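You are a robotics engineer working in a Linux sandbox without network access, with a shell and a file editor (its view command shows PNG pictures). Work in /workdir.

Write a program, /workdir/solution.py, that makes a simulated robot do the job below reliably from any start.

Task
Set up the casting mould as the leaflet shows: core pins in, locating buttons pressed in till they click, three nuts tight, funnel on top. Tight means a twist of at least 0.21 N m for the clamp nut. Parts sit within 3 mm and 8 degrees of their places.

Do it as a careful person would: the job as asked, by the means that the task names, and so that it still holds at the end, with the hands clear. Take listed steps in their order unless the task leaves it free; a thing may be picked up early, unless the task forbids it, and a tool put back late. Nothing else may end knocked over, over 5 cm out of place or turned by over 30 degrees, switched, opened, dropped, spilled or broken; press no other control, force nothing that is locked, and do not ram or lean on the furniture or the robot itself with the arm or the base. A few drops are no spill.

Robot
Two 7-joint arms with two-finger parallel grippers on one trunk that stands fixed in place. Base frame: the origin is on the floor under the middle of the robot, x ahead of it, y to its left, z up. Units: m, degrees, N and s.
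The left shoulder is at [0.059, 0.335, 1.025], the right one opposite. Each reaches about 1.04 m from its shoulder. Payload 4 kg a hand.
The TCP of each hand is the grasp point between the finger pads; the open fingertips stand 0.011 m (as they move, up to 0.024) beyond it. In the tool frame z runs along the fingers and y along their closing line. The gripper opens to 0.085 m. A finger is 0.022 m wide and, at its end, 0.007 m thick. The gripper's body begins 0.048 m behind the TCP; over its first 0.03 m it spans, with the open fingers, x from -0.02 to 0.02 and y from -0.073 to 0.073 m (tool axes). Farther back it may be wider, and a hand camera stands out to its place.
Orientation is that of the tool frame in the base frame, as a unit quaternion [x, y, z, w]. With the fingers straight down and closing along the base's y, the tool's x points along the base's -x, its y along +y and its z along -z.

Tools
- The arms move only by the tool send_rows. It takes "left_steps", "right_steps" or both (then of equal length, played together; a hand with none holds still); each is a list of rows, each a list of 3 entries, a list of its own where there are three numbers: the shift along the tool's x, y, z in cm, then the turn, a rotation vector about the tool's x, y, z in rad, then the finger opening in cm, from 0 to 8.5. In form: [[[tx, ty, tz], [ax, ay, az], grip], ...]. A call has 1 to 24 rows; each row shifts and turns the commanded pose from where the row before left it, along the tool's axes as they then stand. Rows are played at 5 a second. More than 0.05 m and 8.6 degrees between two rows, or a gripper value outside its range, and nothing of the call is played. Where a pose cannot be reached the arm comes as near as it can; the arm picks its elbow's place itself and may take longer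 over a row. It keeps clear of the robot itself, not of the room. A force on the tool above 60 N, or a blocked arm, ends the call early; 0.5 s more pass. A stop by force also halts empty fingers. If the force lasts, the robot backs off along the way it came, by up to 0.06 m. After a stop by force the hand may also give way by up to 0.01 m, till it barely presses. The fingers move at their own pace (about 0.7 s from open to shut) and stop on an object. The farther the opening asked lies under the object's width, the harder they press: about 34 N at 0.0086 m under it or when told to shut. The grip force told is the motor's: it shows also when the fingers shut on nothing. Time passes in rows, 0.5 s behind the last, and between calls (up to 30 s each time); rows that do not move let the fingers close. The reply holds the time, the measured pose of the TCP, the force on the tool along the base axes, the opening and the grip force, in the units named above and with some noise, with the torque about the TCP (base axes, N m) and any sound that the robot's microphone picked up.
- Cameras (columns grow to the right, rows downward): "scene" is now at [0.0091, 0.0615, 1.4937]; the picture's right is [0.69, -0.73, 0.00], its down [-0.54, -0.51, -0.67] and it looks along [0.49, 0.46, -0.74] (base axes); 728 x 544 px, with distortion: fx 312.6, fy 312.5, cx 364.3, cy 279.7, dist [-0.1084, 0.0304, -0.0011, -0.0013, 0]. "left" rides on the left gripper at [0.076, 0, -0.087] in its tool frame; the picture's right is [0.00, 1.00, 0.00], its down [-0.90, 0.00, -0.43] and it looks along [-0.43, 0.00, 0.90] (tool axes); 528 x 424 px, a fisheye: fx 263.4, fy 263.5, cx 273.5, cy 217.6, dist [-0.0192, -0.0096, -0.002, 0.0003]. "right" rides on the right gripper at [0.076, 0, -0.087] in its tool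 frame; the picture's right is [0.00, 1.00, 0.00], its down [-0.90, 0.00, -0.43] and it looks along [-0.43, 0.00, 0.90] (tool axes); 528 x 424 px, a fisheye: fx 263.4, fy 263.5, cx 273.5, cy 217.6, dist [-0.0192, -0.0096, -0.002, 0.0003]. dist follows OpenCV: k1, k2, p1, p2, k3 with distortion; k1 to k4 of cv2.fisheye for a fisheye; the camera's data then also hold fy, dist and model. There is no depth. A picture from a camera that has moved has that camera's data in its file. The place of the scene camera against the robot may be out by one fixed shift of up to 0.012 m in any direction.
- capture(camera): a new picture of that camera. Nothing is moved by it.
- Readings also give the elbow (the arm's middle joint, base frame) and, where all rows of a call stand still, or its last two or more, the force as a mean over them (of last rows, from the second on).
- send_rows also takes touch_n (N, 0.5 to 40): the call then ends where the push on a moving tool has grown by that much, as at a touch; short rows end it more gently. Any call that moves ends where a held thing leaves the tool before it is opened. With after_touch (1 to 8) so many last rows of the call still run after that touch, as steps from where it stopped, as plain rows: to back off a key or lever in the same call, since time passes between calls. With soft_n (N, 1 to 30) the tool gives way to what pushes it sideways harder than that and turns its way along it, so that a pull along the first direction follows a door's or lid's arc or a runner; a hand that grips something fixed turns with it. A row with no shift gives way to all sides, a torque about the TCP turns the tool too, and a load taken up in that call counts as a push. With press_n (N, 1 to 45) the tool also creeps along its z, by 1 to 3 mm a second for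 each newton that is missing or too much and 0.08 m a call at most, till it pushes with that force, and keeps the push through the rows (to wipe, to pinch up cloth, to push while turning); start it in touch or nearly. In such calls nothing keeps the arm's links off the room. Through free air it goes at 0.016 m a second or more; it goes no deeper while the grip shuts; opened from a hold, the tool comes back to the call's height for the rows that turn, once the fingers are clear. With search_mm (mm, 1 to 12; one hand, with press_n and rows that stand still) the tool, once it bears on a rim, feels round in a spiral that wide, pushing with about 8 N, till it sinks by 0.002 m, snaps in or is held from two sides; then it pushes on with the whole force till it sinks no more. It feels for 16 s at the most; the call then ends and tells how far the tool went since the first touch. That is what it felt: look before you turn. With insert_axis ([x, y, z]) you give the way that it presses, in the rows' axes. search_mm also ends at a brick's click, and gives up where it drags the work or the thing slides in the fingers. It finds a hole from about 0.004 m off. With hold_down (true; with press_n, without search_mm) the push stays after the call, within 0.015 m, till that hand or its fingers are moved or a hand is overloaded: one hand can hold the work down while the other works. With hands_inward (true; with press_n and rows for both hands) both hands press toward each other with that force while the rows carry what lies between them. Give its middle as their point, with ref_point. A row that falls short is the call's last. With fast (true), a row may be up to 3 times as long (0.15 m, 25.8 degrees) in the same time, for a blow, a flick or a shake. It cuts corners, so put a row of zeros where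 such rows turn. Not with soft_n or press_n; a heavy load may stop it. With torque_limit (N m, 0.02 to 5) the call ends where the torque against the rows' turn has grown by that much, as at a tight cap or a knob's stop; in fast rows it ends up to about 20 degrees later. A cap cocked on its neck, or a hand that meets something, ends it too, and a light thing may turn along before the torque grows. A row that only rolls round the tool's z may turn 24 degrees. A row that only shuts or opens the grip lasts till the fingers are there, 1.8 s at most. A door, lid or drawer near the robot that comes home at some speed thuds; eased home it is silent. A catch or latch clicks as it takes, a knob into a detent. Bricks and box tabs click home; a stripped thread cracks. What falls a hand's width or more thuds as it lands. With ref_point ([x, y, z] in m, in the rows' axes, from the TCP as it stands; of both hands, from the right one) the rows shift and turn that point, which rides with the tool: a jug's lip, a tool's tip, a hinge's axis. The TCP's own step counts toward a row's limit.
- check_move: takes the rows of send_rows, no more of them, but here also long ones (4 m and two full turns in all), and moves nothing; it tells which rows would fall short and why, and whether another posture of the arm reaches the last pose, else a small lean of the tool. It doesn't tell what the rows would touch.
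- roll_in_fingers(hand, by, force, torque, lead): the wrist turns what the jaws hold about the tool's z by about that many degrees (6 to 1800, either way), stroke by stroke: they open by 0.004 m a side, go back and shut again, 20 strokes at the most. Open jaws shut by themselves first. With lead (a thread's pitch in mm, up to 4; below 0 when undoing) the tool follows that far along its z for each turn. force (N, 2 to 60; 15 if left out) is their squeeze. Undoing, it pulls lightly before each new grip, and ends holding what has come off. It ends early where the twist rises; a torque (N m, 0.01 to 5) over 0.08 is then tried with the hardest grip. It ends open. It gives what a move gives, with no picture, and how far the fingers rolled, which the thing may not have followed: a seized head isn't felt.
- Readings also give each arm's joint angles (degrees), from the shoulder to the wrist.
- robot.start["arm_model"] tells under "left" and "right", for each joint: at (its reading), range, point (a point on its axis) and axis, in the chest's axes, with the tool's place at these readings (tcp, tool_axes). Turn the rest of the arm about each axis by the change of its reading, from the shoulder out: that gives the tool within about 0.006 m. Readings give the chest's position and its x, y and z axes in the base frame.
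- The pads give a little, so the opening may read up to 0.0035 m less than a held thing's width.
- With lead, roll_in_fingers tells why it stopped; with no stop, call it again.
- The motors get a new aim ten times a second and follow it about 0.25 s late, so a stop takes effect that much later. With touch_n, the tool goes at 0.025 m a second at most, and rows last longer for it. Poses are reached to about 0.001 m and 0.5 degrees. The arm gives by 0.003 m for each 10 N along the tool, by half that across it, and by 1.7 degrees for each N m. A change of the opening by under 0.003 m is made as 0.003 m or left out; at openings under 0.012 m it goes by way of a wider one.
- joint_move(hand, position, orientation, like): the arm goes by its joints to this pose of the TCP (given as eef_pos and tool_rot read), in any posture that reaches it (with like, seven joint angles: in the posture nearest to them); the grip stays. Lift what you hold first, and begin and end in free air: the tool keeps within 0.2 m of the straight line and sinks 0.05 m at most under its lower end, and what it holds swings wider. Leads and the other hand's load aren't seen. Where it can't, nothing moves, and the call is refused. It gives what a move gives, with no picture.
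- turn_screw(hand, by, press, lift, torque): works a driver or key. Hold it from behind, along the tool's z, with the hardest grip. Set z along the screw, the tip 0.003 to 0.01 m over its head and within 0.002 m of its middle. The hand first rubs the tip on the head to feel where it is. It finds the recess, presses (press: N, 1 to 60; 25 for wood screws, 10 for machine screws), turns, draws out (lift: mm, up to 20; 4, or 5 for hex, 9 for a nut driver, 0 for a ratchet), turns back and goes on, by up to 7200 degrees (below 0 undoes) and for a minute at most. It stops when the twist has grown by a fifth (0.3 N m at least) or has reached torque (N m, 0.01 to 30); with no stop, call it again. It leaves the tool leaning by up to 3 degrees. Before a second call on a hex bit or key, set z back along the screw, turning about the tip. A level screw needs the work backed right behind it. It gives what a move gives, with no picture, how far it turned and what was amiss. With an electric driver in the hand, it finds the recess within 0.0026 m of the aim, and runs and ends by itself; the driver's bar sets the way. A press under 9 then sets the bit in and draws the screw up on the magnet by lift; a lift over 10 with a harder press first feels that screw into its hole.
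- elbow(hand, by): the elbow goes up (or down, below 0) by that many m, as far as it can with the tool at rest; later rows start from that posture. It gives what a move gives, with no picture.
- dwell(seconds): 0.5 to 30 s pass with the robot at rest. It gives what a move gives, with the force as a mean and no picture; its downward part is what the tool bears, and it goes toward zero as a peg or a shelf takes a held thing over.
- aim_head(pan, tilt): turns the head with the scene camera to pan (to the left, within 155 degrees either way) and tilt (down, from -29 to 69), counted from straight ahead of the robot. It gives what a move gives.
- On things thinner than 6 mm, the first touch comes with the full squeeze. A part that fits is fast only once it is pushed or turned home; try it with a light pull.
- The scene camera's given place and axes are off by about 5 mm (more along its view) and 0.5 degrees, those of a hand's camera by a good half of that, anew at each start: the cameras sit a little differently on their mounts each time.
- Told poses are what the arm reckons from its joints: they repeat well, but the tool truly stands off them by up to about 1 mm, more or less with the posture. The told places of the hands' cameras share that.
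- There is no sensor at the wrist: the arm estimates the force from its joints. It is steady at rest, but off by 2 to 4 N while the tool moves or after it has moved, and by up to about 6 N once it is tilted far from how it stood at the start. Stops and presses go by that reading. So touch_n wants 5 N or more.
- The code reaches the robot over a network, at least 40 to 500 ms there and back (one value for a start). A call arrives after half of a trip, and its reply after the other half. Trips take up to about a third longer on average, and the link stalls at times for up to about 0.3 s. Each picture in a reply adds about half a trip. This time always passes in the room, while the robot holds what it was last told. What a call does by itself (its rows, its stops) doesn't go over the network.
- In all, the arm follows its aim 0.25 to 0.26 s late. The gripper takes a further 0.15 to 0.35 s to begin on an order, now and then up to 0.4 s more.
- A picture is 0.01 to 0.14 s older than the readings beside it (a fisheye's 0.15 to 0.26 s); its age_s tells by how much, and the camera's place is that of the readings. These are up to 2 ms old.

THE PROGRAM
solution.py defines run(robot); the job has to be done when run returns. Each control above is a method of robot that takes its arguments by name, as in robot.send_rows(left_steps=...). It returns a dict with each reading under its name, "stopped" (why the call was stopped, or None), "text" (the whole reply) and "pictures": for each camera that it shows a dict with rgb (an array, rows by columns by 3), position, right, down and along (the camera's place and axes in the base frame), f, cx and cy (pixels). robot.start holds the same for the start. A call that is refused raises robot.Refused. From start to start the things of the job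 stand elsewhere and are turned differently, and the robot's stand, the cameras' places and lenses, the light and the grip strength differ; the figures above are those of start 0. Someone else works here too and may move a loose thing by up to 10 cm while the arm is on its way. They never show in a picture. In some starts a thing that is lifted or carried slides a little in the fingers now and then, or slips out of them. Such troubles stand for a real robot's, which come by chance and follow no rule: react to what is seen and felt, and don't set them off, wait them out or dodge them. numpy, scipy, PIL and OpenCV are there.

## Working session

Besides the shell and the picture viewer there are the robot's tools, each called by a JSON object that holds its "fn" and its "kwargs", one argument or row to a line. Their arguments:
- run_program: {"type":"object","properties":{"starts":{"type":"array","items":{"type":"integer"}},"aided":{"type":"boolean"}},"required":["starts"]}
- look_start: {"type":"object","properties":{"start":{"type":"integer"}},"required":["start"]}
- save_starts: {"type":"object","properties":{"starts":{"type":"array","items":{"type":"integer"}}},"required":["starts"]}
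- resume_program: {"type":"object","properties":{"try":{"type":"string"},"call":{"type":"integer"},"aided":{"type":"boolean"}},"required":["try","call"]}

Start 0 reads:
time: 0.0
left_eef_pos: [0.3647, 0.4031, 1.1648]
left_tool_rot: [0.0, 1.0, 0.0, 0.0]
left_contact_force: [0.0, 0.0, 0.0]
left_torque: [0.0, 0.0, 0.0]
left_gripper_width: 0.0853
left_grip_force: 0.2
left_joint angles: [-10.1, -0.1, 3.6, 84.9, 0.0, 95.2, -166.3]
left_elbow: [0.0591, 0.335, 1.4462]
right_eef_pos: [0.3736, 0.0429, 1.1527]
right_tool_rot: [0.0, 1.0, 0.001, 0.0]
right_contact_force: [0.0, 0.0, 0.0]
right_torque: [0.0, 0.0, 0.0]
right_gripper_width: 0.0853
right_grip_force: 0.1
right_joint angles: [50.7, 24.9, 1.9, 54.9, -0.8, 100.2, 130.8]
right_elbow: [0.176, -0.1961, 1.406]
chest position: [-0.0001, 0.0001, 1.0248]
chest axes: [[1.0, 0.0, 0.0], [0.0, 1.0, 0.0], [0.0, 0.0, 1.0]]
head pan, tilt: [43.4, 47.6]
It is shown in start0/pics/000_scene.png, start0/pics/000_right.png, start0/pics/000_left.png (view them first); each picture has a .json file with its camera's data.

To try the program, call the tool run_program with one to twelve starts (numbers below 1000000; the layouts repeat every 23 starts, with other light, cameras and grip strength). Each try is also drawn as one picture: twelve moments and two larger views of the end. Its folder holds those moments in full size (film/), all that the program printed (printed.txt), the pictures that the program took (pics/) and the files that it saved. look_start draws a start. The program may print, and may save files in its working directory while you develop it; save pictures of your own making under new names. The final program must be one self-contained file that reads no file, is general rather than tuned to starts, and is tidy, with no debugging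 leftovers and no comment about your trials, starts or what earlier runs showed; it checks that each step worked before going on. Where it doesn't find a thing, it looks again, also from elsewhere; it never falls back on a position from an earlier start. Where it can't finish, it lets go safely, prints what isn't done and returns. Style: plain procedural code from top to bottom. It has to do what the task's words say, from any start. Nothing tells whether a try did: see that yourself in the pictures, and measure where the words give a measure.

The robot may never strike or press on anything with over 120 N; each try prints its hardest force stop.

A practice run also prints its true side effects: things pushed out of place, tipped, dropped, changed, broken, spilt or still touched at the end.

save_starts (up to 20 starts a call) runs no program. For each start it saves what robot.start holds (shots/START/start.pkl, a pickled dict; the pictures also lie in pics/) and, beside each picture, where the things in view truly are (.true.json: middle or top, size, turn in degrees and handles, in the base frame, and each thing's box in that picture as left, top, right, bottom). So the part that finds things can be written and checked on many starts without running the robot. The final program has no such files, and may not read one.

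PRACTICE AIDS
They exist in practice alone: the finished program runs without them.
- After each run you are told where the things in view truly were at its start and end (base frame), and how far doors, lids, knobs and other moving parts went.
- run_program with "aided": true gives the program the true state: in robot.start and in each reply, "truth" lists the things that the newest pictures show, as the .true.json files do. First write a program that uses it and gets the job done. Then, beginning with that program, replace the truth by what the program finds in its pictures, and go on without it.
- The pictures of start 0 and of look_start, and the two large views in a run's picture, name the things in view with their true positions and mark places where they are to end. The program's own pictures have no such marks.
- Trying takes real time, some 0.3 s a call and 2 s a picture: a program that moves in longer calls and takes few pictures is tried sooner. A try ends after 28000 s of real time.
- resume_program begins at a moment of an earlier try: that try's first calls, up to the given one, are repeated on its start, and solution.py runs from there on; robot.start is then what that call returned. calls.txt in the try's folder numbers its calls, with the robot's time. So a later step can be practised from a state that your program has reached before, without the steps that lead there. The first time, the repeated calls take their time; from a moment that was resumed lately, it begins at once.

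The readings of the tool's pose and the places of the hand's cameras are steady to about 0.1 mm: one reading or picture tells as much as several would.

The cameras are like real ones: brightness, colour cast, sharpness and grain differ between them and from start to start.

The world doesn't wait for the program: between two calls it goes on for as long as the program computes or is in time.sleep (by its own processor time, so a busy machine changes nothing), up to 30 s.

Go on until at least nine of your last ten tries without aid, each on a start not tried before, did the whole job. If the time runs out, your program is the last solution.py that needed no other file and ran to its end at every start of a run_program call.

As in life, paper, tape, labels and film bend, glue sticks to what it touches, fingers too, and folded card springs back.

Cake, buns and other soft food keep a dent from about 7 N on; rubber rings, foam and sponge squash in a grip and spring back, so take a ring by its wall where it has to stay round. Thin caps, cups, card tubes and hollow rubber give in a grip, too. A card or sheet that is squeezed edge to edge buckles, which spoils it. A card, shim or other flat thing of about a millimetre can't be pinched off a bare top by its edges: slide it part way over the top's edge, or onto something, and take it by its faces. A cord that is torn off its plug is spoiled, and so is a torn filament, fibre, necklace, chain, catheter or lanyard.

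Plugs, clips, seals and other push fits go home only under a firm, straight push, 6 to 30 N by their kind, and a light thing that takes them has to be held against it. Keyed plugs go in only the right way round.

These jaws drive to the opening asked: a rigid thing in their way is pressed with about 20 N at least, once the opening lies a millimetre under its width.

```bash
cd /workdir; ls -laR . | head -50; cat start0/pics/*.json; nproc; free -g; python3 --version
```

```text
.:
total 16
drwxr-xr-x  4 agent agent 4096 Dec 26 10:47 .
drwxr-xr-x 22 root  root  4096 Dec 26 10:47 ..
drwxr-xr-x  2 agent agent 4096 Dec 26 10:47 pics
drwxr-xr-x  3 agent agent 4096 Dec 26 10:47 start0

./pics:
total 8
drwxr-xr-x 2 agent agent 4096 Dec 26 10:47 .
drwxr-xr-x 4 agent agent 4096 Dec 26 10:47 ..

./start0:
total 12
drwxr-xr-x 3 agent agent 4096 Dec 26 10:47 .
drwxr-xr-x 4 agent agent 4096 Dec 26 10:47 ..
drwxr-xr-x 2 agent agent 4096 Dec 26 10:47 pics

./start0/pics:
total 1164
drwxr-xr-x 2 agent agent   4096 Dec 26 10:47 .
drwxr-xr-x 3 agent agent   4096 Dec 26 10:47 ..
-rw-r--r-- 1 agent agent    267 Jan  1  1970 000_left.json
-rw-r--r-- 1 agent agent 286301 Jan  1  1970 000_left.png
-rw-r--r-- 1 agent agent    272 Jan  1  1970 000_right.json
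-rw-r--r-- 1 agent agent 290332 Jan  1  1970 000_right.png
-rw-r--r-- 1 agent agent    278 Jan  1  1970 000_scene.json
-rw-r--r-- 1 agent agent 592024 Jan  1  1970 000_scene.png
{"position": [0.288, 0.403, 1.251], "right": [-0.0013, 1.0, 0.0014], "down": [0.902, 0.0005, 0.4318], "along": [0.4318, 0.0019, -0.902], "f": 263.4, "cx": 273.5, "cy": 217.6, "fy": 263.5, "dist": [-0.0192, -0.0096, -0.002, 0.0003], "model": "fisheye", "age_s": 0.234}{"position": [0.2972, 0.0427, 1.2391], "right": [-0.0011, 1.0, 0.0027], "down": [0.9021, -0.0002, 0.4316], "along": [0.4316, 0.0029, -0.902], "f": 263.4, "cx": 273.5, "cy": 217.6, "fy": 263.5, "dist": [-0.0192, -0.0096, -0.002, 0.0003], "model": "fisheye", "age_s": 0.229}{"position": [0.0091, 0.0615, 1.4937], "right": [0.6869, -0.7267, 0.0], "down": [-0.5369, -0.5075, -0.6739], "along": [0.4898, 0.4629, -0.7388], "f": 312.6, "cx": 364.3, "cy": 279.7, "fy": 312.5, "dist": [-0.1084, 0.0304, -0.0011, -0.0013, 0], "model": "radial", "age_s": 0.016}2
               total        used        free      shared  buff/cache   available
Mem:               3           0           3           0           0           3
Swap:              0           0           0
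Python 3.13.15
```

View /workdir/start0/pics/000_scene.png

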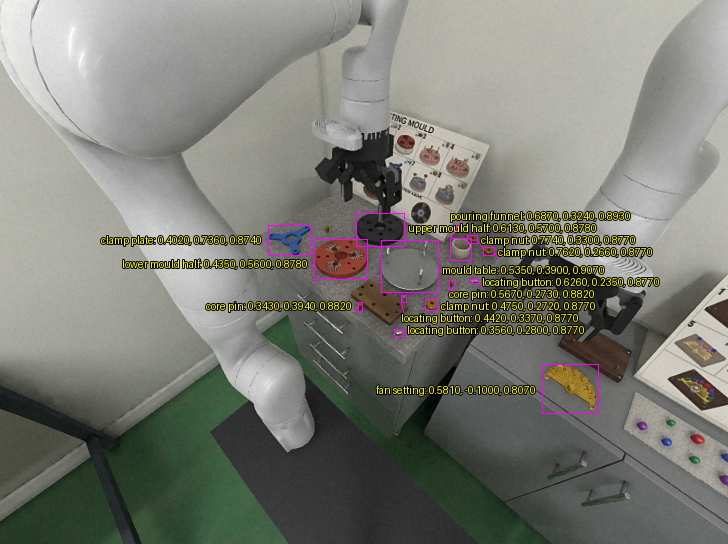

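View /workdir/start0/pics/000_right.png

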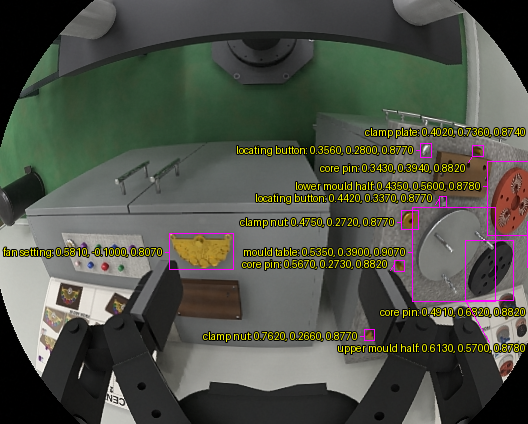

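View /workdir/start0/pics/000_left.png

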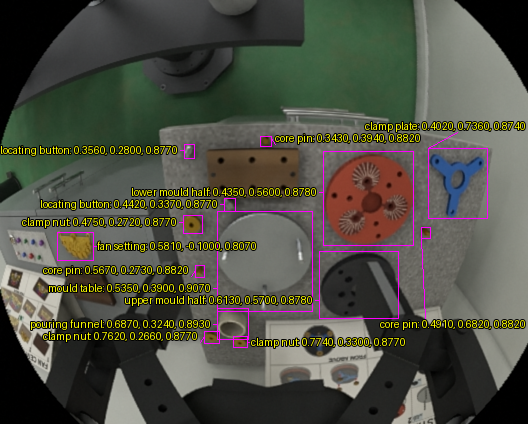

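{"fn": "save_starts", "kwargs": {
  "starts": [0,1,2,3,4,5,6,7,8,9,10,11]
}}

```text
shots/0: start.pkl, pics/000_scene.true.json, pics/000_right.true.json, pics/000_left.true.json
shots/1: start.pkl, pics/000_scene.true.json, pics/000_right.true.json, pics/000_left.true.json
shots/2: start.pkl, pics/000_scene.true.json, pics/000_right.true.json, pics/000_left.true.json
shots/3: start.pkl, pics/000_scene.true.json, pics/000_right.true.json, pics/000_left.true.json
shots/4: start.pkl, pics/000_scene.true.json, pics/000_right.true.json, pics/000_left.true.json
shots/5: start.pkl, pics/000_scene.true.json, pics/000_right.true.json, pics/000_left.true.json
shots/6: start.pkl, pics/000_scene.true.json, pics/000_right.true.json, pics/000_left.true.json
shots/7: start.pkl, pics/000_scene.true.json, pics/000_right.true.json, pics/000_left.true.json
shots/8: start.pkl, pics/000_scene.true.json, pics/000_right.true.json, pics/000_left.true.json
shots/9: start.pkl, pics/000_scene.true.json, pics/000_right.true.json, pics/000_left.true.json
shots/10: start.pkl, pics/000_scene.true.json, pics/000_right.true.json, pics/000_left.true.json
shots/11: start.pkl, pics/000_scene.true.json, pics/000_right.true.json, pics/000_left.true.json
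```

{"fn": "look_start", "kwargs": {
  "start": 1
}}

```text
time: 0.0
left_eef_pos: [0.3731, -0.0472, 1.099]
left_tool_rot: [0.0, 1.0, 0.0, 0.0]
left_contact_force: [0.0, 0.0, 0.0]
left_torque: [0.0, 0.0, 0.0]
left_gripper_width: 0.0853
left_grip_force: 0.1
left_joint angles: [49.2, 24.7, -1.5, 65.0, 0.6, 90.2, 129.4]
left_elbow: [0.1789, 0.1999, 1.407]
right_eef_pos: [0.4391, -0.4809, 1.0993]
right_tool_rot: [0.0, 1.0, 0.0, 0.0]
right_contact_force: [0.0, 0.0, 0.0]
right_torque: [0.0, 0.0, 0.0]
right_gripper_width: 0.0853
right_grip_force: 0.0
right_joint angles: [14.8, 15.9, 50.0, 83.1, -12.1, 86.6, -145.1]
right_elbow: [0.1781, -0.3069, 1.4279]
chest position: [0.0001, 0.0001, 1.0248]
chest axes: [[1.0, 0.0, 0.0], [0.0, 1.0, 0.0], [0.0, 0.0, 1.0]]
head pan, tilt: [-44.5, 50.4]
pictures: runs/002_start1/pics/000_scene.png, runs/002_start1/pics/000_right.png, runs/002_start1/pics/000_left.png
```

```bash
cd /workdir; ls shots/0 shots/0/pics; cat shots/0/pics/000_scene.true.json; echo; python3 -c "
import pickle
d=pickle.load(open('shots/0/start.pkl','rb'))
for k,v in d.items():
    if k=='pictures':
        for c,p in v.items(): print(c,{a:(b.shape if hasattr(b,'shape') else b) for a,b in p.items()})
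    else: print(k,v)
"; pip list 2>/dev/null
```

```text
shots/0:
pics
start.pkl

shots/0/pics:
000_left.json
000_left.png
000_left.true.json
000_right.json
000_right.png
000_right.true.json
000_scene.json
000_scene.png
000_scene.true.json
{"time_s": 0.0, "things": [{"name": "mould table", "centre": [0.535, 0.39, 0.907], "size": [0.16, 0.16, 0.074], "yaw": -90.0, "tilt": 0, "foot_top_z": [0.87, 0.944], "box": [381, 240, 438, 292]}, {"name": "lower mould half", "centre": [0.435, 0.56, 0.878], "size": [0.15, 0.15, 0.016], "yaw": -70.0, "tilt": 0, "foot_top_z": [0.87, 0.886], "box": [314, 239, 367, 279]}, {"name": "core pin", "centre": [0.491, 0.682, 0.882], "size": [0.013, 0.013, 0.024], "yaw": 27.0, "tilt": 0, "foot_top_z": [0.87, 0.894]}, {"name": "core pin", "centre": [0.343, 0.394, 0.882], "size": [0.013, 0.013, 0.024], "yaw": 158.0, "tilt": 0, "foot_top_z": [0.87, 0.894], "box": [358, 302, 362, 311]}, {"name": "core pin", "centre": [0.567, 0.273, 0.882], "size": [0.013, 0.013, 0.024], "yaw": -144.0, "tilt": 0, "foot_top_z": [0.87, 0.894], "box": [449, 280, 454, 288]}, {"name": "upper mould half", "centre": [0.613, 0.57, 0.878], "size": [0.15, 0.15, 0.016], "yaw": -105.0, "tilt": 0, "foot_top_z": [0.87, 0.886], "box": [356, 213, 404, 246]}, {"name": "clamp plate", "centre": [0.402, 0.736, 0.874], "size": [0.137, 0.119, 0.008], "yaw": -86.0, "tilt": 0, "foot_top_z": [0.87, 0.878], "box": [268, 225, 310, 255]}, {"name": "pouring funnel", "centre": [0.687, 0.324, 0.893], "size": [0.054, 0.054, 0.046], "yaw": -88.0, "tilt": 0, "foot_top_z": [0.87, 0.916], "box": [450, 238, 471, 260]}, {"name": "locating button", "centre": [0.442, 0.337, 0.877], "size": [0.013, 0.013, 0.02], "yaw": -152.0, "tilt": 90, "foot_top_z": [0.87, 0.883], "box": [401, 295, 406, 302]}, {"name": "locating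 button", "centre": [0.356, 0.28, 0.877], "size": [0.013, 0.013, 0.02], "yaw": -23.0, "tilt": 90, "foot_top_z": [0.87, 0.883], "box": [394, 329, 403, 336]}, {"name": "locating button", "centre": [0.626, 0.235, 0.877], "size": [0.013, 0.013, 0.02], "yaw": 142.0, "tilt": 90, "foot_top_z": [0.87, 0.883], "box": [470, 279, 478, 283]}, {"name": "clamp nut", "centre": [0.774, 0.33, 0.877], "size": [0.03, 0.03, 0.014], "yaw": -98.0, "tilt": 0, "foot_top_z": [0.87, 0.884], "box": [467, 235, 477, 243]}, {"name": "clamp nut", "centre": [0.762, 0.266, 0.877], "size": [0.03, 0.03, 0.014], "yaw": -150.0, "tilt": 0, "foot_top_z": [0.87, 0.884], "box": [483, 247, 494, 255]}, {"name": "clamp nut", "centre": [0.475, 0.272, 0.877], "size": [0.03, 0.03, 0.014], "yaw": -137.0, "tilt": 0, "foot_top_z": [0.87, 0.884], "box": [425, 299, 437, 310]}, {"name": "fan setting", "centre": [0.581, -0.1, 0.807], "size": [0.13, 0.078, 0.014], "yaw": -90.0, "tilt": 0, "foot_top_z": [0.8, 0.814], "box": [542, 364, 598, 413]}]}
stopped None
text time: 0.0
left_eef_pos: [0.3647, 0.4031, 1.1648]
left_tool_rot: [0.0, 1.0, 0.0, 0.0]
left_contact_force: [0.0, 0.0, 0.0]
left_torque: [0.0, 0.0, 0.0]
left_gripper_width: 0.0853
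left_grip_force: 0.2
left_joint angles: [-10.1, -0.1, 3.6, 84.9, 0.0, 95.2, -166.3]
left_elbow: [0.0591, 0.335, 1.4462]
right_eef_pos: [0.3736, 0.0429, 1.1527]
right_tool_rot: [0.0, 1.0, 0.001, 0.0]
right_contact_force: [0.0, 0.0, 0.0]
right_torque: [0.0, 0.0, 0.0]
right_gripper_width: 0.0853
right_grip_force: 0.1
right_joint angles: [50.7, 24.9, 1.9, 54.9, -0.8, 100.2, 130.8]
right_elbow: [0.176, -0.1961, 1.406]
chest position: [-0.0001, 0.0001, 1.0248]
chest axes: [[1.0, 0.0, 0.0], [0.0, 1.0, 0.0], [0.0, 0.0, 1.0]]
head pan, tilt: [43.4, 47.6]
time 0.0
left_eef_pos [0.3647, 0.4031, 1.1648]
left_tool_rot [0.0, 1.0, 0.0, 0.0]
left_contact_force [0.0, 0.0, 0.0]
left_torque [0.0, 0.0, 0.0]
left_gripper_width 0.0853
left_grip_force 0.2
left_joint angles [-10.1, -0.1, 3.6, 84.9, 0.0, 95.2, -166.3]
left_elbow [0.0591, 0.335, 1.4462]
right_eef_pos [0.3736, 0.0429, 1.1527]
right_tool_rot [0.0, 1.0, 0.001, 0.0]
right_contact_force [0.0, 0.0, 0.0]
right_torque [0.0, 0.0, 0.0]
right_gripper_width 0.0853
right_grip_force 0.1
right_joint angles [50.7, 24.9, 1.9, 54.9, -0.8, 100.2, 130.8]
right_elbow [0.176, -0.1961, 1.406]
chest position [-0.0001, 0.0001, 1.0248]
chest axes [[1.0, 0.0, 0.0], [0.0, 1.0, 0.0], [0.0, 0.0, 1.0]]
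head pan, tilt [43.4, 47.6]
scene {'position': (3,), 'right': (3,), 'down': (3,), 'along': (3,), 'f': 312.6, 'cx': 364.3, 'cy': 279.7, 'fy': 312.5, 'dist': (5,), 'model': 'radial', 'age_s': 0.016, 'rgb': (544, 728, 3)}
right {'position': (3,), 'right': (3,), 'down': (3,), 'along': (3,), 'f': 263.4, 'cx': 273.5, 'cy': 217.6, 'fy': 263.5, 'dist': (4,), 'model': 'fisheye', 'age_s': 0.229, 'rgb': (424, 528, 3)}
left {'position': (3,), 'right': (3,), 'down': (3,), 'along': (3,), 'f': 263.4, 'cx': 273.5, 'cy': 217.6, 'fy': 263.5, 'dist': (4,), 'model': 'fisheye', 'age_s': 0.234, 'rgb': (424, 528, 3)}
arm_model {'left': {'at': [-10.15, -0.09, 3.58, 84.86, -0.01, 95.19, -166.27], 'range': [[-175.0, 175.0], [-126.0, 126.0], [-175.0, 175.0], [2.0, 145.0], [-175.0, 175.0], [-117.0, 117.0], [-175.0, 175.0]], 'point': [[0.06, 0.33, -0.1284], [0.0591, 0.3353, 0.0], [0.0576, 0.3415, 0.2104], [0.0588, 0.3353, 0.4208], [0.2619, 0.3783, 0.4398], [0.3645, 0.4032, 0.4494], [0.3646, 0.403, 0.282]], 'axis': [[0.0, 0.0, -1.0], [-0.1762, 0.9844, 0.0], [-0.0015, -0.0003, 1.0], [-0.2374, 0.9714, -0.0001], [0.9674, 0.2364, 0.0912], [-0.2374, 0.9714, -0.0003], [0.0007, -0.0002, -1.0]], 'slides': [False, False, False, False, False, False, False], 'tcp': [0.3647, 0.403, 0.1399], 'tool_axes': [[-1.0, -0.0001, -0.0007], [-0.0001, 1.0, -0.0002], [0.0007, -0.0002, -1.0]]}, 'right': {'at': [50.75, 24.91, 1.89, 54.88, -0.83, 100.16, 130.82], 'range': [[-175.0, 175.0], [-126.0, 126.0], [-175.0, 175.0], [2.0, 145.0], [-175.0, 175.0], [-117.0, 117.0], [-175.0, 175.0]], 'point': [[0.06, -0.33, -0.1284], [0.0642, -0.3334, 0.0], [0.1252, -0.2688, 0.1908], [0.1764, -0.196, 0.3815], [0.3057, -0.0366, 0.4184], [0.3737, 0.0424, 0.4372], [0.3736, 0.0427, 0.2698]], 'axis': [[0.0, 0.0, 1.0], [-0.7744, 0.6327, 0.0], [-0.2665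, -0.3261, -0.907], [-0.755, 0.6555, -0.0139], [-0.6433, -0.7447, -0.1775], [-0.7568, 0.6537, 0.0003], [-0.0005, -0.0011, 1.0]], 'slides': [False, False, False, False, False, False, False], 'tcp': [0.3737, 0.0428, 0.1277], 'tool_axes': [[-1.0, 0.0, -0.0005], [0.0, 1.0, 0.0011], [0.0005, 0.0011, -1.0]]}}
```

View /workdir/runs/002_start1/pics/000_scene.png

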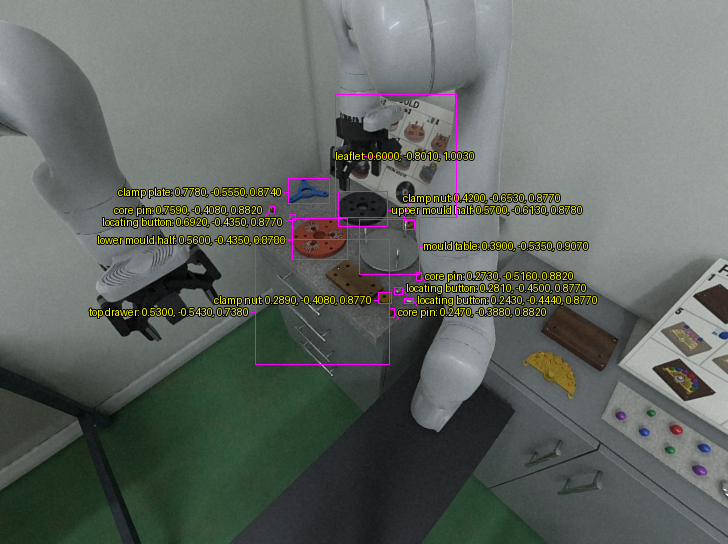

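{"fn": "save_starts", "kwargs": {
  "starts": [12,13,14,15,16,17,18,19,20,21,22]
}}

```text
shots/12: start.pkl, pics/000_scene.true.json, pics/000_right.true.json, pics/000_left.true.json
shots/13: start.pkl, pics/000_scene.true.json, pics/000_right.true.json, pics/000_left.true.json
shots/14: start.pkl, pics/000_scene.true.json, pics/000_right.true.json, pics/000_left.true.json
shots/15: start.pkl, pics/000_scene.true.json, pics/000_right.true.json, pics/000_left.true.json
shots/16: start.pkl, pics/000_scene.true.json, pics/000_right.true.json, pics/000_left.true.json
shots/17: start.pkl, pics/000_scene.true.json, pics/000_right.true.json, pics/000_left.true.json
shots/18: start.pkl, pics/000_scene.true.json, pics/000_right.true.json, pics/000_left.true.json
shots/19: start.pkl, pics/000_scene.true.json, pics/000_right.true.json, pics/000_left.true.json
shots/20: start.pkl, pics/000_scene.true.json, pics/000_right.true.json, pics/000_left.true.json
shots/21: start.pkl, pics/000_scene.true.json, pics/000_right.true.json, pics/000_left.true.json
shots/22: start.pkl, pics/000_scene.true.json, pics/000_right.true.json, pics/000_left.true.json
```

```bash
cd /workdir; cat > /workdir/tab.py <<'E'
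import json,pickle,glob
for s in range(23):
    d=pickle.load(open(f'shots/{s}/start.pkl','rb'))
    things={}
    for f in glob.glob(f'shots/{s}/pics/*.true.json'):
        for t in json.load(open(f))['things']:
            things[(t['name'],tuple(t['centre']))]=t
    print('==',s,d['left_eef_pos'],d['right_eef_pos'],d['head pan, tilt'],d['chest position'], d['left_tool_rot'], d['right_tool_rot'])
    for k in sorted(things):
        t=things[k]
        if t['name'] in('core pin','clamp nut','locating button'): continue
        print('   ',t['name'],t['centre'],t['size'],t['yaw'],t['tilt'],{a:b for a,b in t.items() if a not in('name','centre','size','yaw','tilt','box','foot_top_z')})
    print('    ',[(k[0][:6],k[1],things[k]['tilt']) for k in sorted(things) if k[0] in('core pin','clamp nut','locating button')])
E
python3 tab.py | head -150
```

```text
== 0 [0.3647, 0.4031, 1.1648] [0.3736, 0.0429, 1.1527] [43.4, 47.6] [-0.0001, 0.0001, 1.0248] [0.0, 1.0, 0.0, 0.0] [0.0, 1.0, 0.001, 0.0]
    clamp plate [0.402, 0.736, 0.874] [0.137, 0.119, 0.008] -86.0 0 {}
    fan setting [0.581, -0.1, 0.807] [0.13, 0.078, 0.014] -90.0 0 {}
    lower mould half [0.435, 0.56, 0.878] [0.15, 0.15, 0.016] -70.0 0 {}
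    mould table [0.535, 0.39, 0.907] [0.16, 0.16, 0.074] -90.0 0 {}
    pouring funnel [0.687, 0.324, 0.893] [0.054, 0.054, 0.046] -88.0 0 {}
    upper mould half [0.613, 0.57, 0.878] [0.15, 0.15, 0.016] -105.0 0 {}
     [('clamp ', (0.475, 0.272, 0.877), 0), ('clamp ', (0.762, 0.266, 0.877), 0), ('clamp ', (0.774, 0.33, 0.877), 0), ('core p', (0.343, 0.394, 0.882), 0), ('core p', (0.491, 0.682, 0.882), 0), ('core p', (0.567, 0.273, 0.882), 0), ('locati', (0.356, 0.28, 0.877), 90), ('locati', (0.442, 0.337, 0.877), 90), ('locati', (0.626, 0.235, 0.877), 90)]
== 1 [0.3731, -0.0472, 1.099] [0.4391, -0.4809, 1.0993] [-44.5, 50.4] [0.0001, 0.0001, 1.0248] [0.0, 1.0, 0.0, 0.0] [0.0, 1.0, 0.0, 0.0]
    clamp plate [0.778, -0.555, 0.874] [0.137, 0.119, 0.008] -119.0 0 {}
    leaflet [0.6, -0.801, 1.003] [0.42, 0.193, 0.265] 180.0 0 {}
    lower mould half [0.56, -0.435, 0.878] [0.15, 0.15, 0.016] -160.0 0 {}
    mould table [0.39, -0.535, 0.907] [0.16, 0.16, 0.074] 180.0 0 {}
    pouring funnel [0.304, -0.694, 0.893] [0.054, 0.054, 0.046] -89.0 0 {}Traceback (most recent call last):
  File "/workdir/tab.py", line 12, in <module>
    print('   ',t['name'],t['centre'],t['size'],t['yaw'],t['tilt'],{a:b for a,b in t.items() if a not in('name','centre','size','yaw','tilt','box','foot_top_z')})
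                                      ~^^^^^^^^
KeyError: 'size'
```

```bash
cd /workdir; mkdir -p v; python3 -c "
import pickle,numpy as np,cv2
ims=[]
for s in range(23):
    d=pickle.load(open(f'shots/{s}/start.pkl','rb'))
    im=cv2.resize(d['pictures']['scene']['rgb'][:,:,::-1],(485,363),interpolation=cv2.INTER_AREA)
    cv2.putText(im,str(s),(5,25),0,1,(0,0,255),2)
    ims.append(im)
ims.append(ims[0]*0)
for k in range(2):
    cv2.imwrite(f'v/all{k}.png',np.vstack([np.hstack(ims[k*12+r*4:k*12+r*4+4]) for r in range(3)]))
"
```

```text
(no output)
```

View /workdir/v/all0.png

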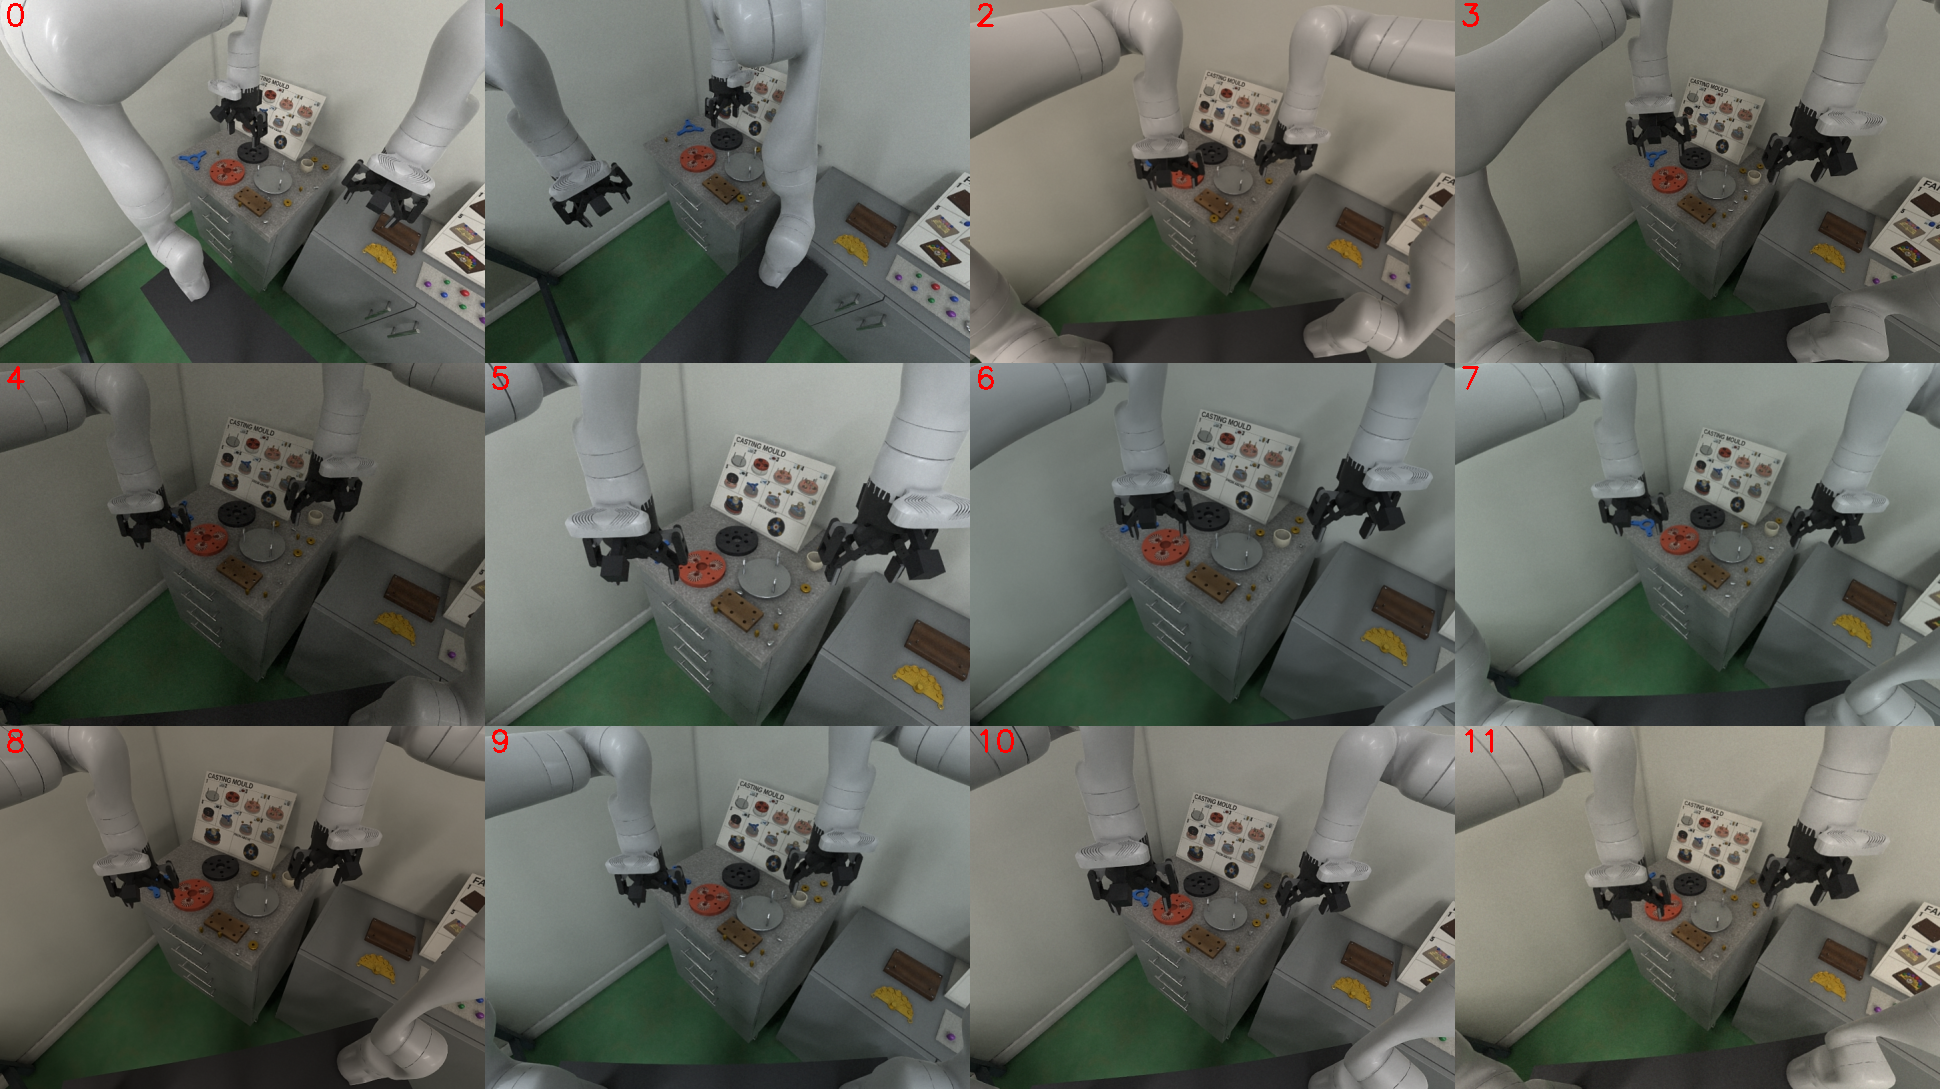

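```bash
cd /workdir; cat > /workdir/tab.py <<'E'
import json,pickle,glob,numpy as np
for s in range(23):
    d=pickle.load(open(f'shots/{s}/start.pkl','rb'))
    things={}
    for f in glob.glob(f'shots/{s}/pics/*.true.json'):
        for t in json.load(open(f))['things']:
            things[(t['name'],tuple(t['centre']))]=t
    T=[t for t in things.values() if t['name']=='mould table'][0]
    a=np.radians(T['yaw']);R=np.array([[np.cos(a),np.sin(a)],[-np.sin(a),np.cos(a)]])
    loc=lambda p: tuple(int(round(x*1000)) for x in R@(np.array(p[:2])-T['centre'][:2]))
    print('==',s,'T',T['centre'],T['yaw'],'robot',loc([0,0]),'L',d['left_eef_pos'],'R',d['right_eef_pos'],d['head pan, tilt'],d['chest position'][2])
    print('   ',[(t['name'][:9],loc(t['centre']),(t.get('yaw',0)-T['yaw']+180)%360-180) for k,t in sorted(things.items()) if k[0] not in('core pin','clamp nut','locating button','mould table','fan setting','top drawer')])
    print('    ',' '.join(f"{k[0][:3]}{loc(k[1])}" for k in sorted(things) if k[0] in('core pin','clamp nut','locating button')), set((t['name'][:3],t['tilt']) for k,t in things.items() if k[0] in('core pin','clamp nut','locating button')))
E
python3 tab.py | head -150
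```

```text
== 0 T [0.535, 0.39, 0.907] -90.0 robot (390, -535) L [0.3647, 0.4031, 1.1648] R [0.3736, 0.0429, 1.1527] [43.4, 47.6] 1.0248
    [('clamp pla', (-346, -133), 4.0), ('lower mou', (-170, -100), 20.0), ('pouring f', (66, 152), 2.0), ('upper mou', (-180, 78), -15.0)]
     cla(118, -60) cla(124, 227) cla(60, 239) cor(-4, -192) cor(-292, -44) cor(117, 32) loc(110, -179) loc(53, -93) loc(155, 91) {('cor', 0), ('cla', 0), ('loc', 90)}
== 1 T [0.39, -0.535, 0.907] 180.0 robot (390, -535) L [0.3731, -0.0472, 1.099] R [0.4391, -0.4809, 1.0993] [-44.5, 50.4] 1.0248
    [('clamp pla', (-388, 20), 61.0), ('leaflet', (-210, 266), 0.0), ('lower mou', (-170, -100), 20.0), ('pouring f', (86, 159), 91.0), ('upper mou', (-180, 78), -15.0)]
     cla(101, -127) cla(46, 304) cla(-30, 118) cor(143, -147) cor(117, -19) cor(-369, -127) loc(147, -91) loc(109, -85) loc(-302, -100) {('cor', 0), ('cla', 0), ('loc', 90)}
== 2 T [0.619, -0.138, 0.907] -135.0 robot (340, -535) L [0.3716, 0.0598, 1.1338] R [0.4079, -0.2125, 1.1203] [-4.6, 47.6] 1.0249
    [('clamp pla', (-345, -123), -2.0), ('lower mou', (-170, -100), 20.0), ('pouring f', (86, 236), 100.0), ('upper mou', (-180, 77), -15.0)]
     cla(61, -195) cla(116, 88) cla(33, 158) cor(124, -146) cor(114, -114) cor(-344, 39) loc(131, -182) loc(60, -122) loc(119, -33) {('cor', 0), ('loc', 0), ('cla', 0), ('loc', 90)}
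== 3 T [0.619, -0.138, 0.907] -135.0 robot (340, -535) L [0.4582, 0.0427, 1.1768] R [0.3019, -0.2246, 1.2167] [-5.2, 46.6] 1.0246
    [('clamp pla', (-361, -42), 103.0), ('lower mou', (-170, -100), 20.0), ('pouring f', (106, 116), -1.0), ('upper mou', (-180, 77), -15.0)]
     cla(40, 143) cla(85, 221) cla(78, 307) cor(113, -167) cor(116, -110) cor(132, 12) loc(119, -69) loc(110, -24) loc(110, 51) {('cor', 0), ('cla', 0), ('loc', 90)}
== 4 T [0.619, -0.138, 0.907] -135.0 robot (340, -535) L [0.4391, 0.1356, 1.0986] R [0.4111, -0.206, 1.1609] [-6.5, 46.5] 1.0248
    [('clamp pla', (-377, -43), 31.0), ('lower mou', (-170, -100), 20.0), ('pouring f', (85, 222), 153.0), ('upper mou', (-180, 78), -15.0)]
     cla(117, 42) cla(124, 122) cla(-25, 120) cor(129, -163) cor(82, -188) cor(79, 109) loc(134, -94) loc(117, -10) loc(42, 140) {('cor', 0), ('cla', 0), ('loc', 90)}
== 5 T [0.619, -0.138, 0.907] -135.0 robot (340, -535) L [0.3574, 0.1182, 1.1738] R [0.3115, -0.2108, 1.2128] [-2.3, 42.0] 1.0248
    [('clamp pla', (-354, -124), -5.0), ('lower mou', (-170, -100), 20.0), ('pouring f', (86, 148), -98.0), ('upper mou', (-180, 78), -15.0)]
     cla(117, 47) cla(124, 231) cla(68, 238) cor(106, -170) cor(129, -120) cor(-22, -187) loc(145, -165) loc(107, -71) loc(-18, -94) {('cor', 0), ('cla', 0), ('loc', 90)}
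== 6 T [0.619, -0.138, 0.907] -135.0 robot (340, -535) L [0.4554, 0.0626, 1.1235] R [0.3689, -0.2741, 1.1685] [-5.5, 46.2] 1.0248
    [('clamp pla', (-357, -111), 173.0), ('lower mou', (-187, -127), -87.0), ('pouring f', (89, 117), -8.0), ('upper mou', (-180, 77), -15.0)]
     cla(11, 118) cla(97, 206) cla(83, 264) cor(129, -124) cor(120, -89) cor(-80, -138) loc(76, -100) loc(134, -27) loc(147, 156) {('cor', 0), ('cla', 0), ('loc', 90)}
== 7 T [0.619, -0.138, 0.907] -135.0 robot (340, -535) L [0.4405, 0.1302, 1.1341] R [0.3733, -0.2687, 1.1385] [-2.5, 47.0] 1.0249
    [('clamp pla', (-339, -113), 1.0), ('lower mou', (-170, -100), 20.0), ('pouring f', (74, 168), -113.0), ('upper mou', (-180, 78), -15.0)]
     cla(119, 18) cla(-29, 136) cla(64, 258) cor(51, -206) cor(146, -98) cor(108, -57) loc(122, -177) loc(105, -128) loc(118, 100) {('cor', 0), ('cla', 0), ('loc', 90)}
== 8 T [0.6, -0.167, 0.907] -135.0 robot (306, -542) L [0.441, 0.1266, 1.1001] R [0.3868, -0.2487, 1.137] [-10.4, 49.6] 1.0247
    [('clamp pla', (-365, -132), -5.0), ('lower mou', (-204, -107), 20.0), ('pouring f', (57, 139), 170.0), ('upper mou', (-214, 70), -15.0)]
     cla(94, -168) cla(-78, 115) cla(23, 239) cor(-11, -195) cor(-71, -214) cor(-7, 139) loc(70, -213) loc(74, -115) loc(-362, -153) {('cor', 0), ('cla', 0), ('loc', 90)}
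== 9 T [0.599, -0.121, 0.907] -134.0 robot (329, -515) L [0.4328, 0.1545, 1.0988] R [0.416, -0.1957, 1.1524] [-1.1, 47.7] 1.0246
    [('clamp pla', (-369, -95), 170.0), ('lower mou', (-173, -71), 19.0), ('pouring f', (72, 127), -1.0), ('upper mou', (-181, 106), -16.0)]
     cla(115, 200) cla(48, 219) cla(88, 295) cor(110, -176) cor(107, -124) cor(-11, -162) loc(71, -170) loc(114, -45) loc(18, 128) {('cor', 0), ('cla', 0), ('loc', 90)}
== 10 T [0.619, -0.138, 0.907] -135.0 robot (340, -535) L [0.3681, 0.0776, 1.1848] R [0.3744, -0.2674, 1.1274] [-6.7, 46.4] 1.025
    [('clamp pla', (-333, -108), 7.0), ('lower mou', (-170, -100), 20.0), ('pouring f', (96, 308), 174.0), ('upper mou', (-180, 78), -15.0)]
     cla(114, 29) cla(75, 143) cla(43, 238) cor(124, -105) cor(2, -206) cor(128, 81) loc(117, -166) loc(-47, -192) loc(120, -19) {('cor', 0), ('cla', 0), ('loc', 90)}
== 11 T [0.595, -0.132, 0.907] -140.0 robot (371, -484) L [0.3682, 0.0773, 1.1499] R [0.3022, -0.2236, 1.2263] [-5.8, 46.7] 1.025
    [('clamp pla', (-374, -35), 11.0), ('lower mou', (-175, -95), 25.0), ('pouring f', (70, 308), -99.0), ('upper mou', (-200, 82), -10.0)]
     cla(91, 171) cla(0, 145) cla(-5, 294) cor(130, -84) cor(115, 125) cor(-56, 148) loc(104, -161) loc(129, -121) loc(-42, -170) {('cor', 0), ('cla', 0), ('loc', 90)}
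== 12 T [0.619, -0.138, 0.907] -135.0 robot (340, -535) L [0.4469, 0.1074, 1.1272] R [0.2929, -0.2371, 1.2279] [-5.2, 46.5] 1.0248
    [('clamp pla', (-322, -107), 0.0), ('lower mou', (-170, -100), 20.0), ('pouring f', (37, 119), 10.0), ('upper mou', (-180, 77), -15.0)]
     cla(125, -62) cla(95, 202) cla(45, 229) cor(88, -127) cor(122, 108) cor(-395, -56) loc(91, -190) loc(8, -207) loc(112, 62) {('cor', 0), ('cla', 0), ('loc', 90)}
== 13 T [0.612, -0.139, 0.907] -134.0 robot (325, -537) L [0.45, 0.0944, 1.0992] R [0.3252, -0.189, 1.19] [-5.0, 46.6] 1.0247
    [('clamp pla', (-334, -93), 10.0), ('lower mou', (-177, -93), 19.0), ('pouring f', (102, 117), -3.0), ('upper mou', (-185, 85), -16.0)]
     cla(136, 213) cla(-45, 143) cla(101, 300) cor(115, -78) cor(105, -11) cor(24, 138) loc(107, -176) loc(4, -192) loc(144, -38) {('cor', 0), ('cla', 0), ('loc', 90)}
== 14 T [0.619, -0.138, 0.907] -135.0 robot (340, -535) L [0.3595, 0.1105, 1.1543] R [0.3611, -0.2848, 1.1577] [-3.5, 46.4] 1.0248
    [('clamp pla', (-344, -139), 1.0), ('lower mou', (-170, -100), 20.0), ('pouring f', (110, 116), -1.0), ('upper mou', (-180, 77), -15.0)]
     cla(33, 115) cla(59, 204) cla(72, 263) cor(133, -78) cor(112, -33) cor(120, 64) loc(119, -141) loc(108, 4) loc(-313, -129) {('loc', 119), ('cor', 0), ('cla', 0), ('loc', 90)}
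== 15 T [0.604, -0.136, 0.907] -133.0 robot (312, -534) L [0.4353, 0.1467, 1.1236] R [0.4055, -0.217, 1.1686] [-7.2, 47.4] 1.0249
    [('clamp pla', (-391, -53), 136.0), ('lower mou', (-182, -82), 18.0), ('pouring f', (94, 130), -3.0), ('upper mou', (-186, 96), -17.0)]
     cla(94, 214) cla(129, 301) cla(72, 275) cor(111, -174) cor(107, -27) cor(18, 139) loc(0, -152) loc(-44, -177) loc(-49, 143) {('cor', 0), ('loc', 90), ('cla', 0), ('loc', 0)}
== 16 T [0.619, -0.138, 0.907] -135.0 robot (340, -535) L [0.4526, 0.082, 1.0991] R [0.3934, -0.2373, 1.1342] [-2.0, 48.4] 1.0246
    [('clamp pla', (-361, -116), 93.0), ('lower mou', (-170, -100), 20.0), ('pouring f', (125, -165), -157.0), ('upper mou', (-180, 78), -15.0)]
     cla(107, 173) cla(49, 178) cla(-30, 118) cor(58, -199) cor(18, -189) cor(-24, -204) loc(129, -94) loc(126, 1) loc(127, 121) {('cor', 0), ('cla', 0), ('loc', 90)}
== 17 T [0.39, -0.535, 0.907] 180.0 robot (390, -535) L [0.4586, -0.043, 1.1547] R [0.3612, -0.4058, 1.1808] [-46.2, 47.1] 1.0248
    [('clamp pla', (-322, -132), 2.0), ('lower mou', (-170, -100), 20.0), ('pouring f', (137, 28), 24.0), ('upper mou', (-202, 78), -15.0)]
     cla(111, 269) cla(58, 123) cla(46, 269) cor(130, -85) cor(110, -161) cor(-305, -55) loc(149, -36) loc(110, -49) loc(62, -204) {('cor', 0), ('cla', 0), ('loc', 90)}
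== 18 T [0.619, -0.138, 0.907] -135.0 robot (340, -535) L [0.4501, 0.0949, 1.0993] R [0.4649, -0.3735, 1.1291] [-9.1, 47.3] 1.0248
    [('clamp pla', (-379, 25), 153.0), ('lower mou', (-170, -100), 20.0), ('pouring f', (139, 29), 52.0), ('upper mou', (-180, 77), -15.0)]
     cla(19, 114) cla(46, 193) cla(110, 268) cor(91, -105) cor(-30, -165) cor(-36, 107) loc(134, -180) loc(136, -134) loc(132, -68) {('cor', 0), ('cla', 0), ('loc', 90)}
== 19 T [0.615, -0.145, 0.907] -134.0 robot (323, -543) L [0.3635, 0.0989, 1.187] R [0.3844, -0.2524, 1.124] [-3.4, 46.5] 1.0248
    [('clamp pla', (-337, -127), 3.0), ('lower mou', (-179, -99), 19.0), ('pouring f', (67, 256), -162.0), ('upper mou', (-186, 79), -16.0)]
     cla(139, 88) cla(87, 163) cla(29, 125) cor(98, -128) cor(117, -82) cor(137, -31) loc(79, -194) loc(3, -205) {('cor', 0), ('cla', 0), ('loc', 90)}
== 20 T [0.619, -0.138, 0.907] -135.0 robot (340, -535) L [0.4395, 0.1345, 1.0991] R [0.2772, -0.6047, 1.169] [4.1, 42.5] 1.0246
    [('clamp pla', (-347, -110), -92.0), ('leaflet', (815, 264), 0.0), ('lower mou', (-170, -100), 20.0), ('pouring f', (112, 127), -6.0), ('upper mou', (-180, 78), -15.0)]
     cla(117, 218) cla(40, 185) cla(112, 279) cor(117, -156) cor(60, -165) cor(-35, -187) loc(95, -202) loc(121, -90) {('cor', 0), ('cla', 0), ('loc', 90)}
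== 21 T [0.619, -0.138, 0.907] -135.0 robot (340, -535) L [0.372, 0.0569, 1.1268] R [0.3911, -0.2427, 1.1879] [-1.1, 48.3] 1.0249
    [('clamp pla', (-353, -97), -1.0), ('lower mou', (-170, -100), 20.0), ('pouring f', (111, 129), 0.0), ('upper mou', (-180, 77), -15.0)]
     cla(8, 126) cla(42, 185) cla(44, 269) cor(124, -194) cor(111, -93) cor(122, 11) loc(113, -24) loc(129, 50) loc(-43, 132) {('cor', 0), ('cla', 0), ('loc', 90)}
== 22 T [0.535, 0.39, 0.907] -90.0 robot (390, -535) L [0.368, 0.3998, 1.1937] R [0.3756, 0.0189, 1.0983] [39.1, 46.8] 1.0246
    [('clamp pla', (-340, -102), 3.0), ('lower mou', (-170, -100), 20.0), ('pouring f', (49, 118), 6.0), ('upper mou', (-180, 78), -15.0)]
     cla(86, 195) cla(142, 266) cla(56, 283) cor(-31, -192) cor(140, -147) cor(111, -19) loc(-333, -189) loc(102, -107) loc(135, 84) {('cor', 0), ('cla', 0), ('loc', 90)}
```

```bash
cd /workdir; cat > solution.py <<'E'
import numpy as np, cv2, pickle
from scipy.spatial.transform import Rotation as Rot

def run(robot):
    s=robot.start
    T=[t for t in s['truth'] if t['name']=='mould table'][0] if isinstance(s['truth'],list) else None
    print(s['truth'])
    a=np.radians(T['yaw']); u=np.array([np.cos(a),np.sin(a),0]); v=np.array([-np.sin(a),np.cos(a),0]); z=np.array([0,0,1.])
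    O=np.array([T['centre'][0],T['centre'][1],0])
    CAM=np.array([0.076,0,-0.087]); c,sn=0.902,0.4318
    Rc=np.array([[0,1,0],[-c,0,-sn],[-sn,0,c]]).T
    def look(hand,target,direction,dist,right):
        d=direction/np.linalg.norm(direction); r=right-d*(right@d); r/=np.linalg.norm(r)
        Rw=np.array([r,np.cross(d,r),d]).T
        Rt=Rw@Rc.T
        p=target-d*dist-Rt@CAM
        try:
            o=robot.joint_move(hand=hand,position=list(p),orientation=list(Rot.from_matrix(Rt).as_quat()))
            print(o['text'])
        except robot.Refused as e:
            print('refused',e); return
        o=robot.capture(camera=hand)
        return o
    robot.send_rows(right_steps=[[[0,0,-3],[0,0,0],8.5]]*3)
    L=O-0.21*u+0.266*v+1.003*z
    d=v*0.8-z*0.6
    look('left',L,d,0.33,-u)
    for du in(-0.13,0,0.13):
        for dz in(0.07,-0.03):
            look('left',L+du*u+dz*(z*0.8+v*0.6),d,0.19,-u)
E
```

```text
(no output)
```

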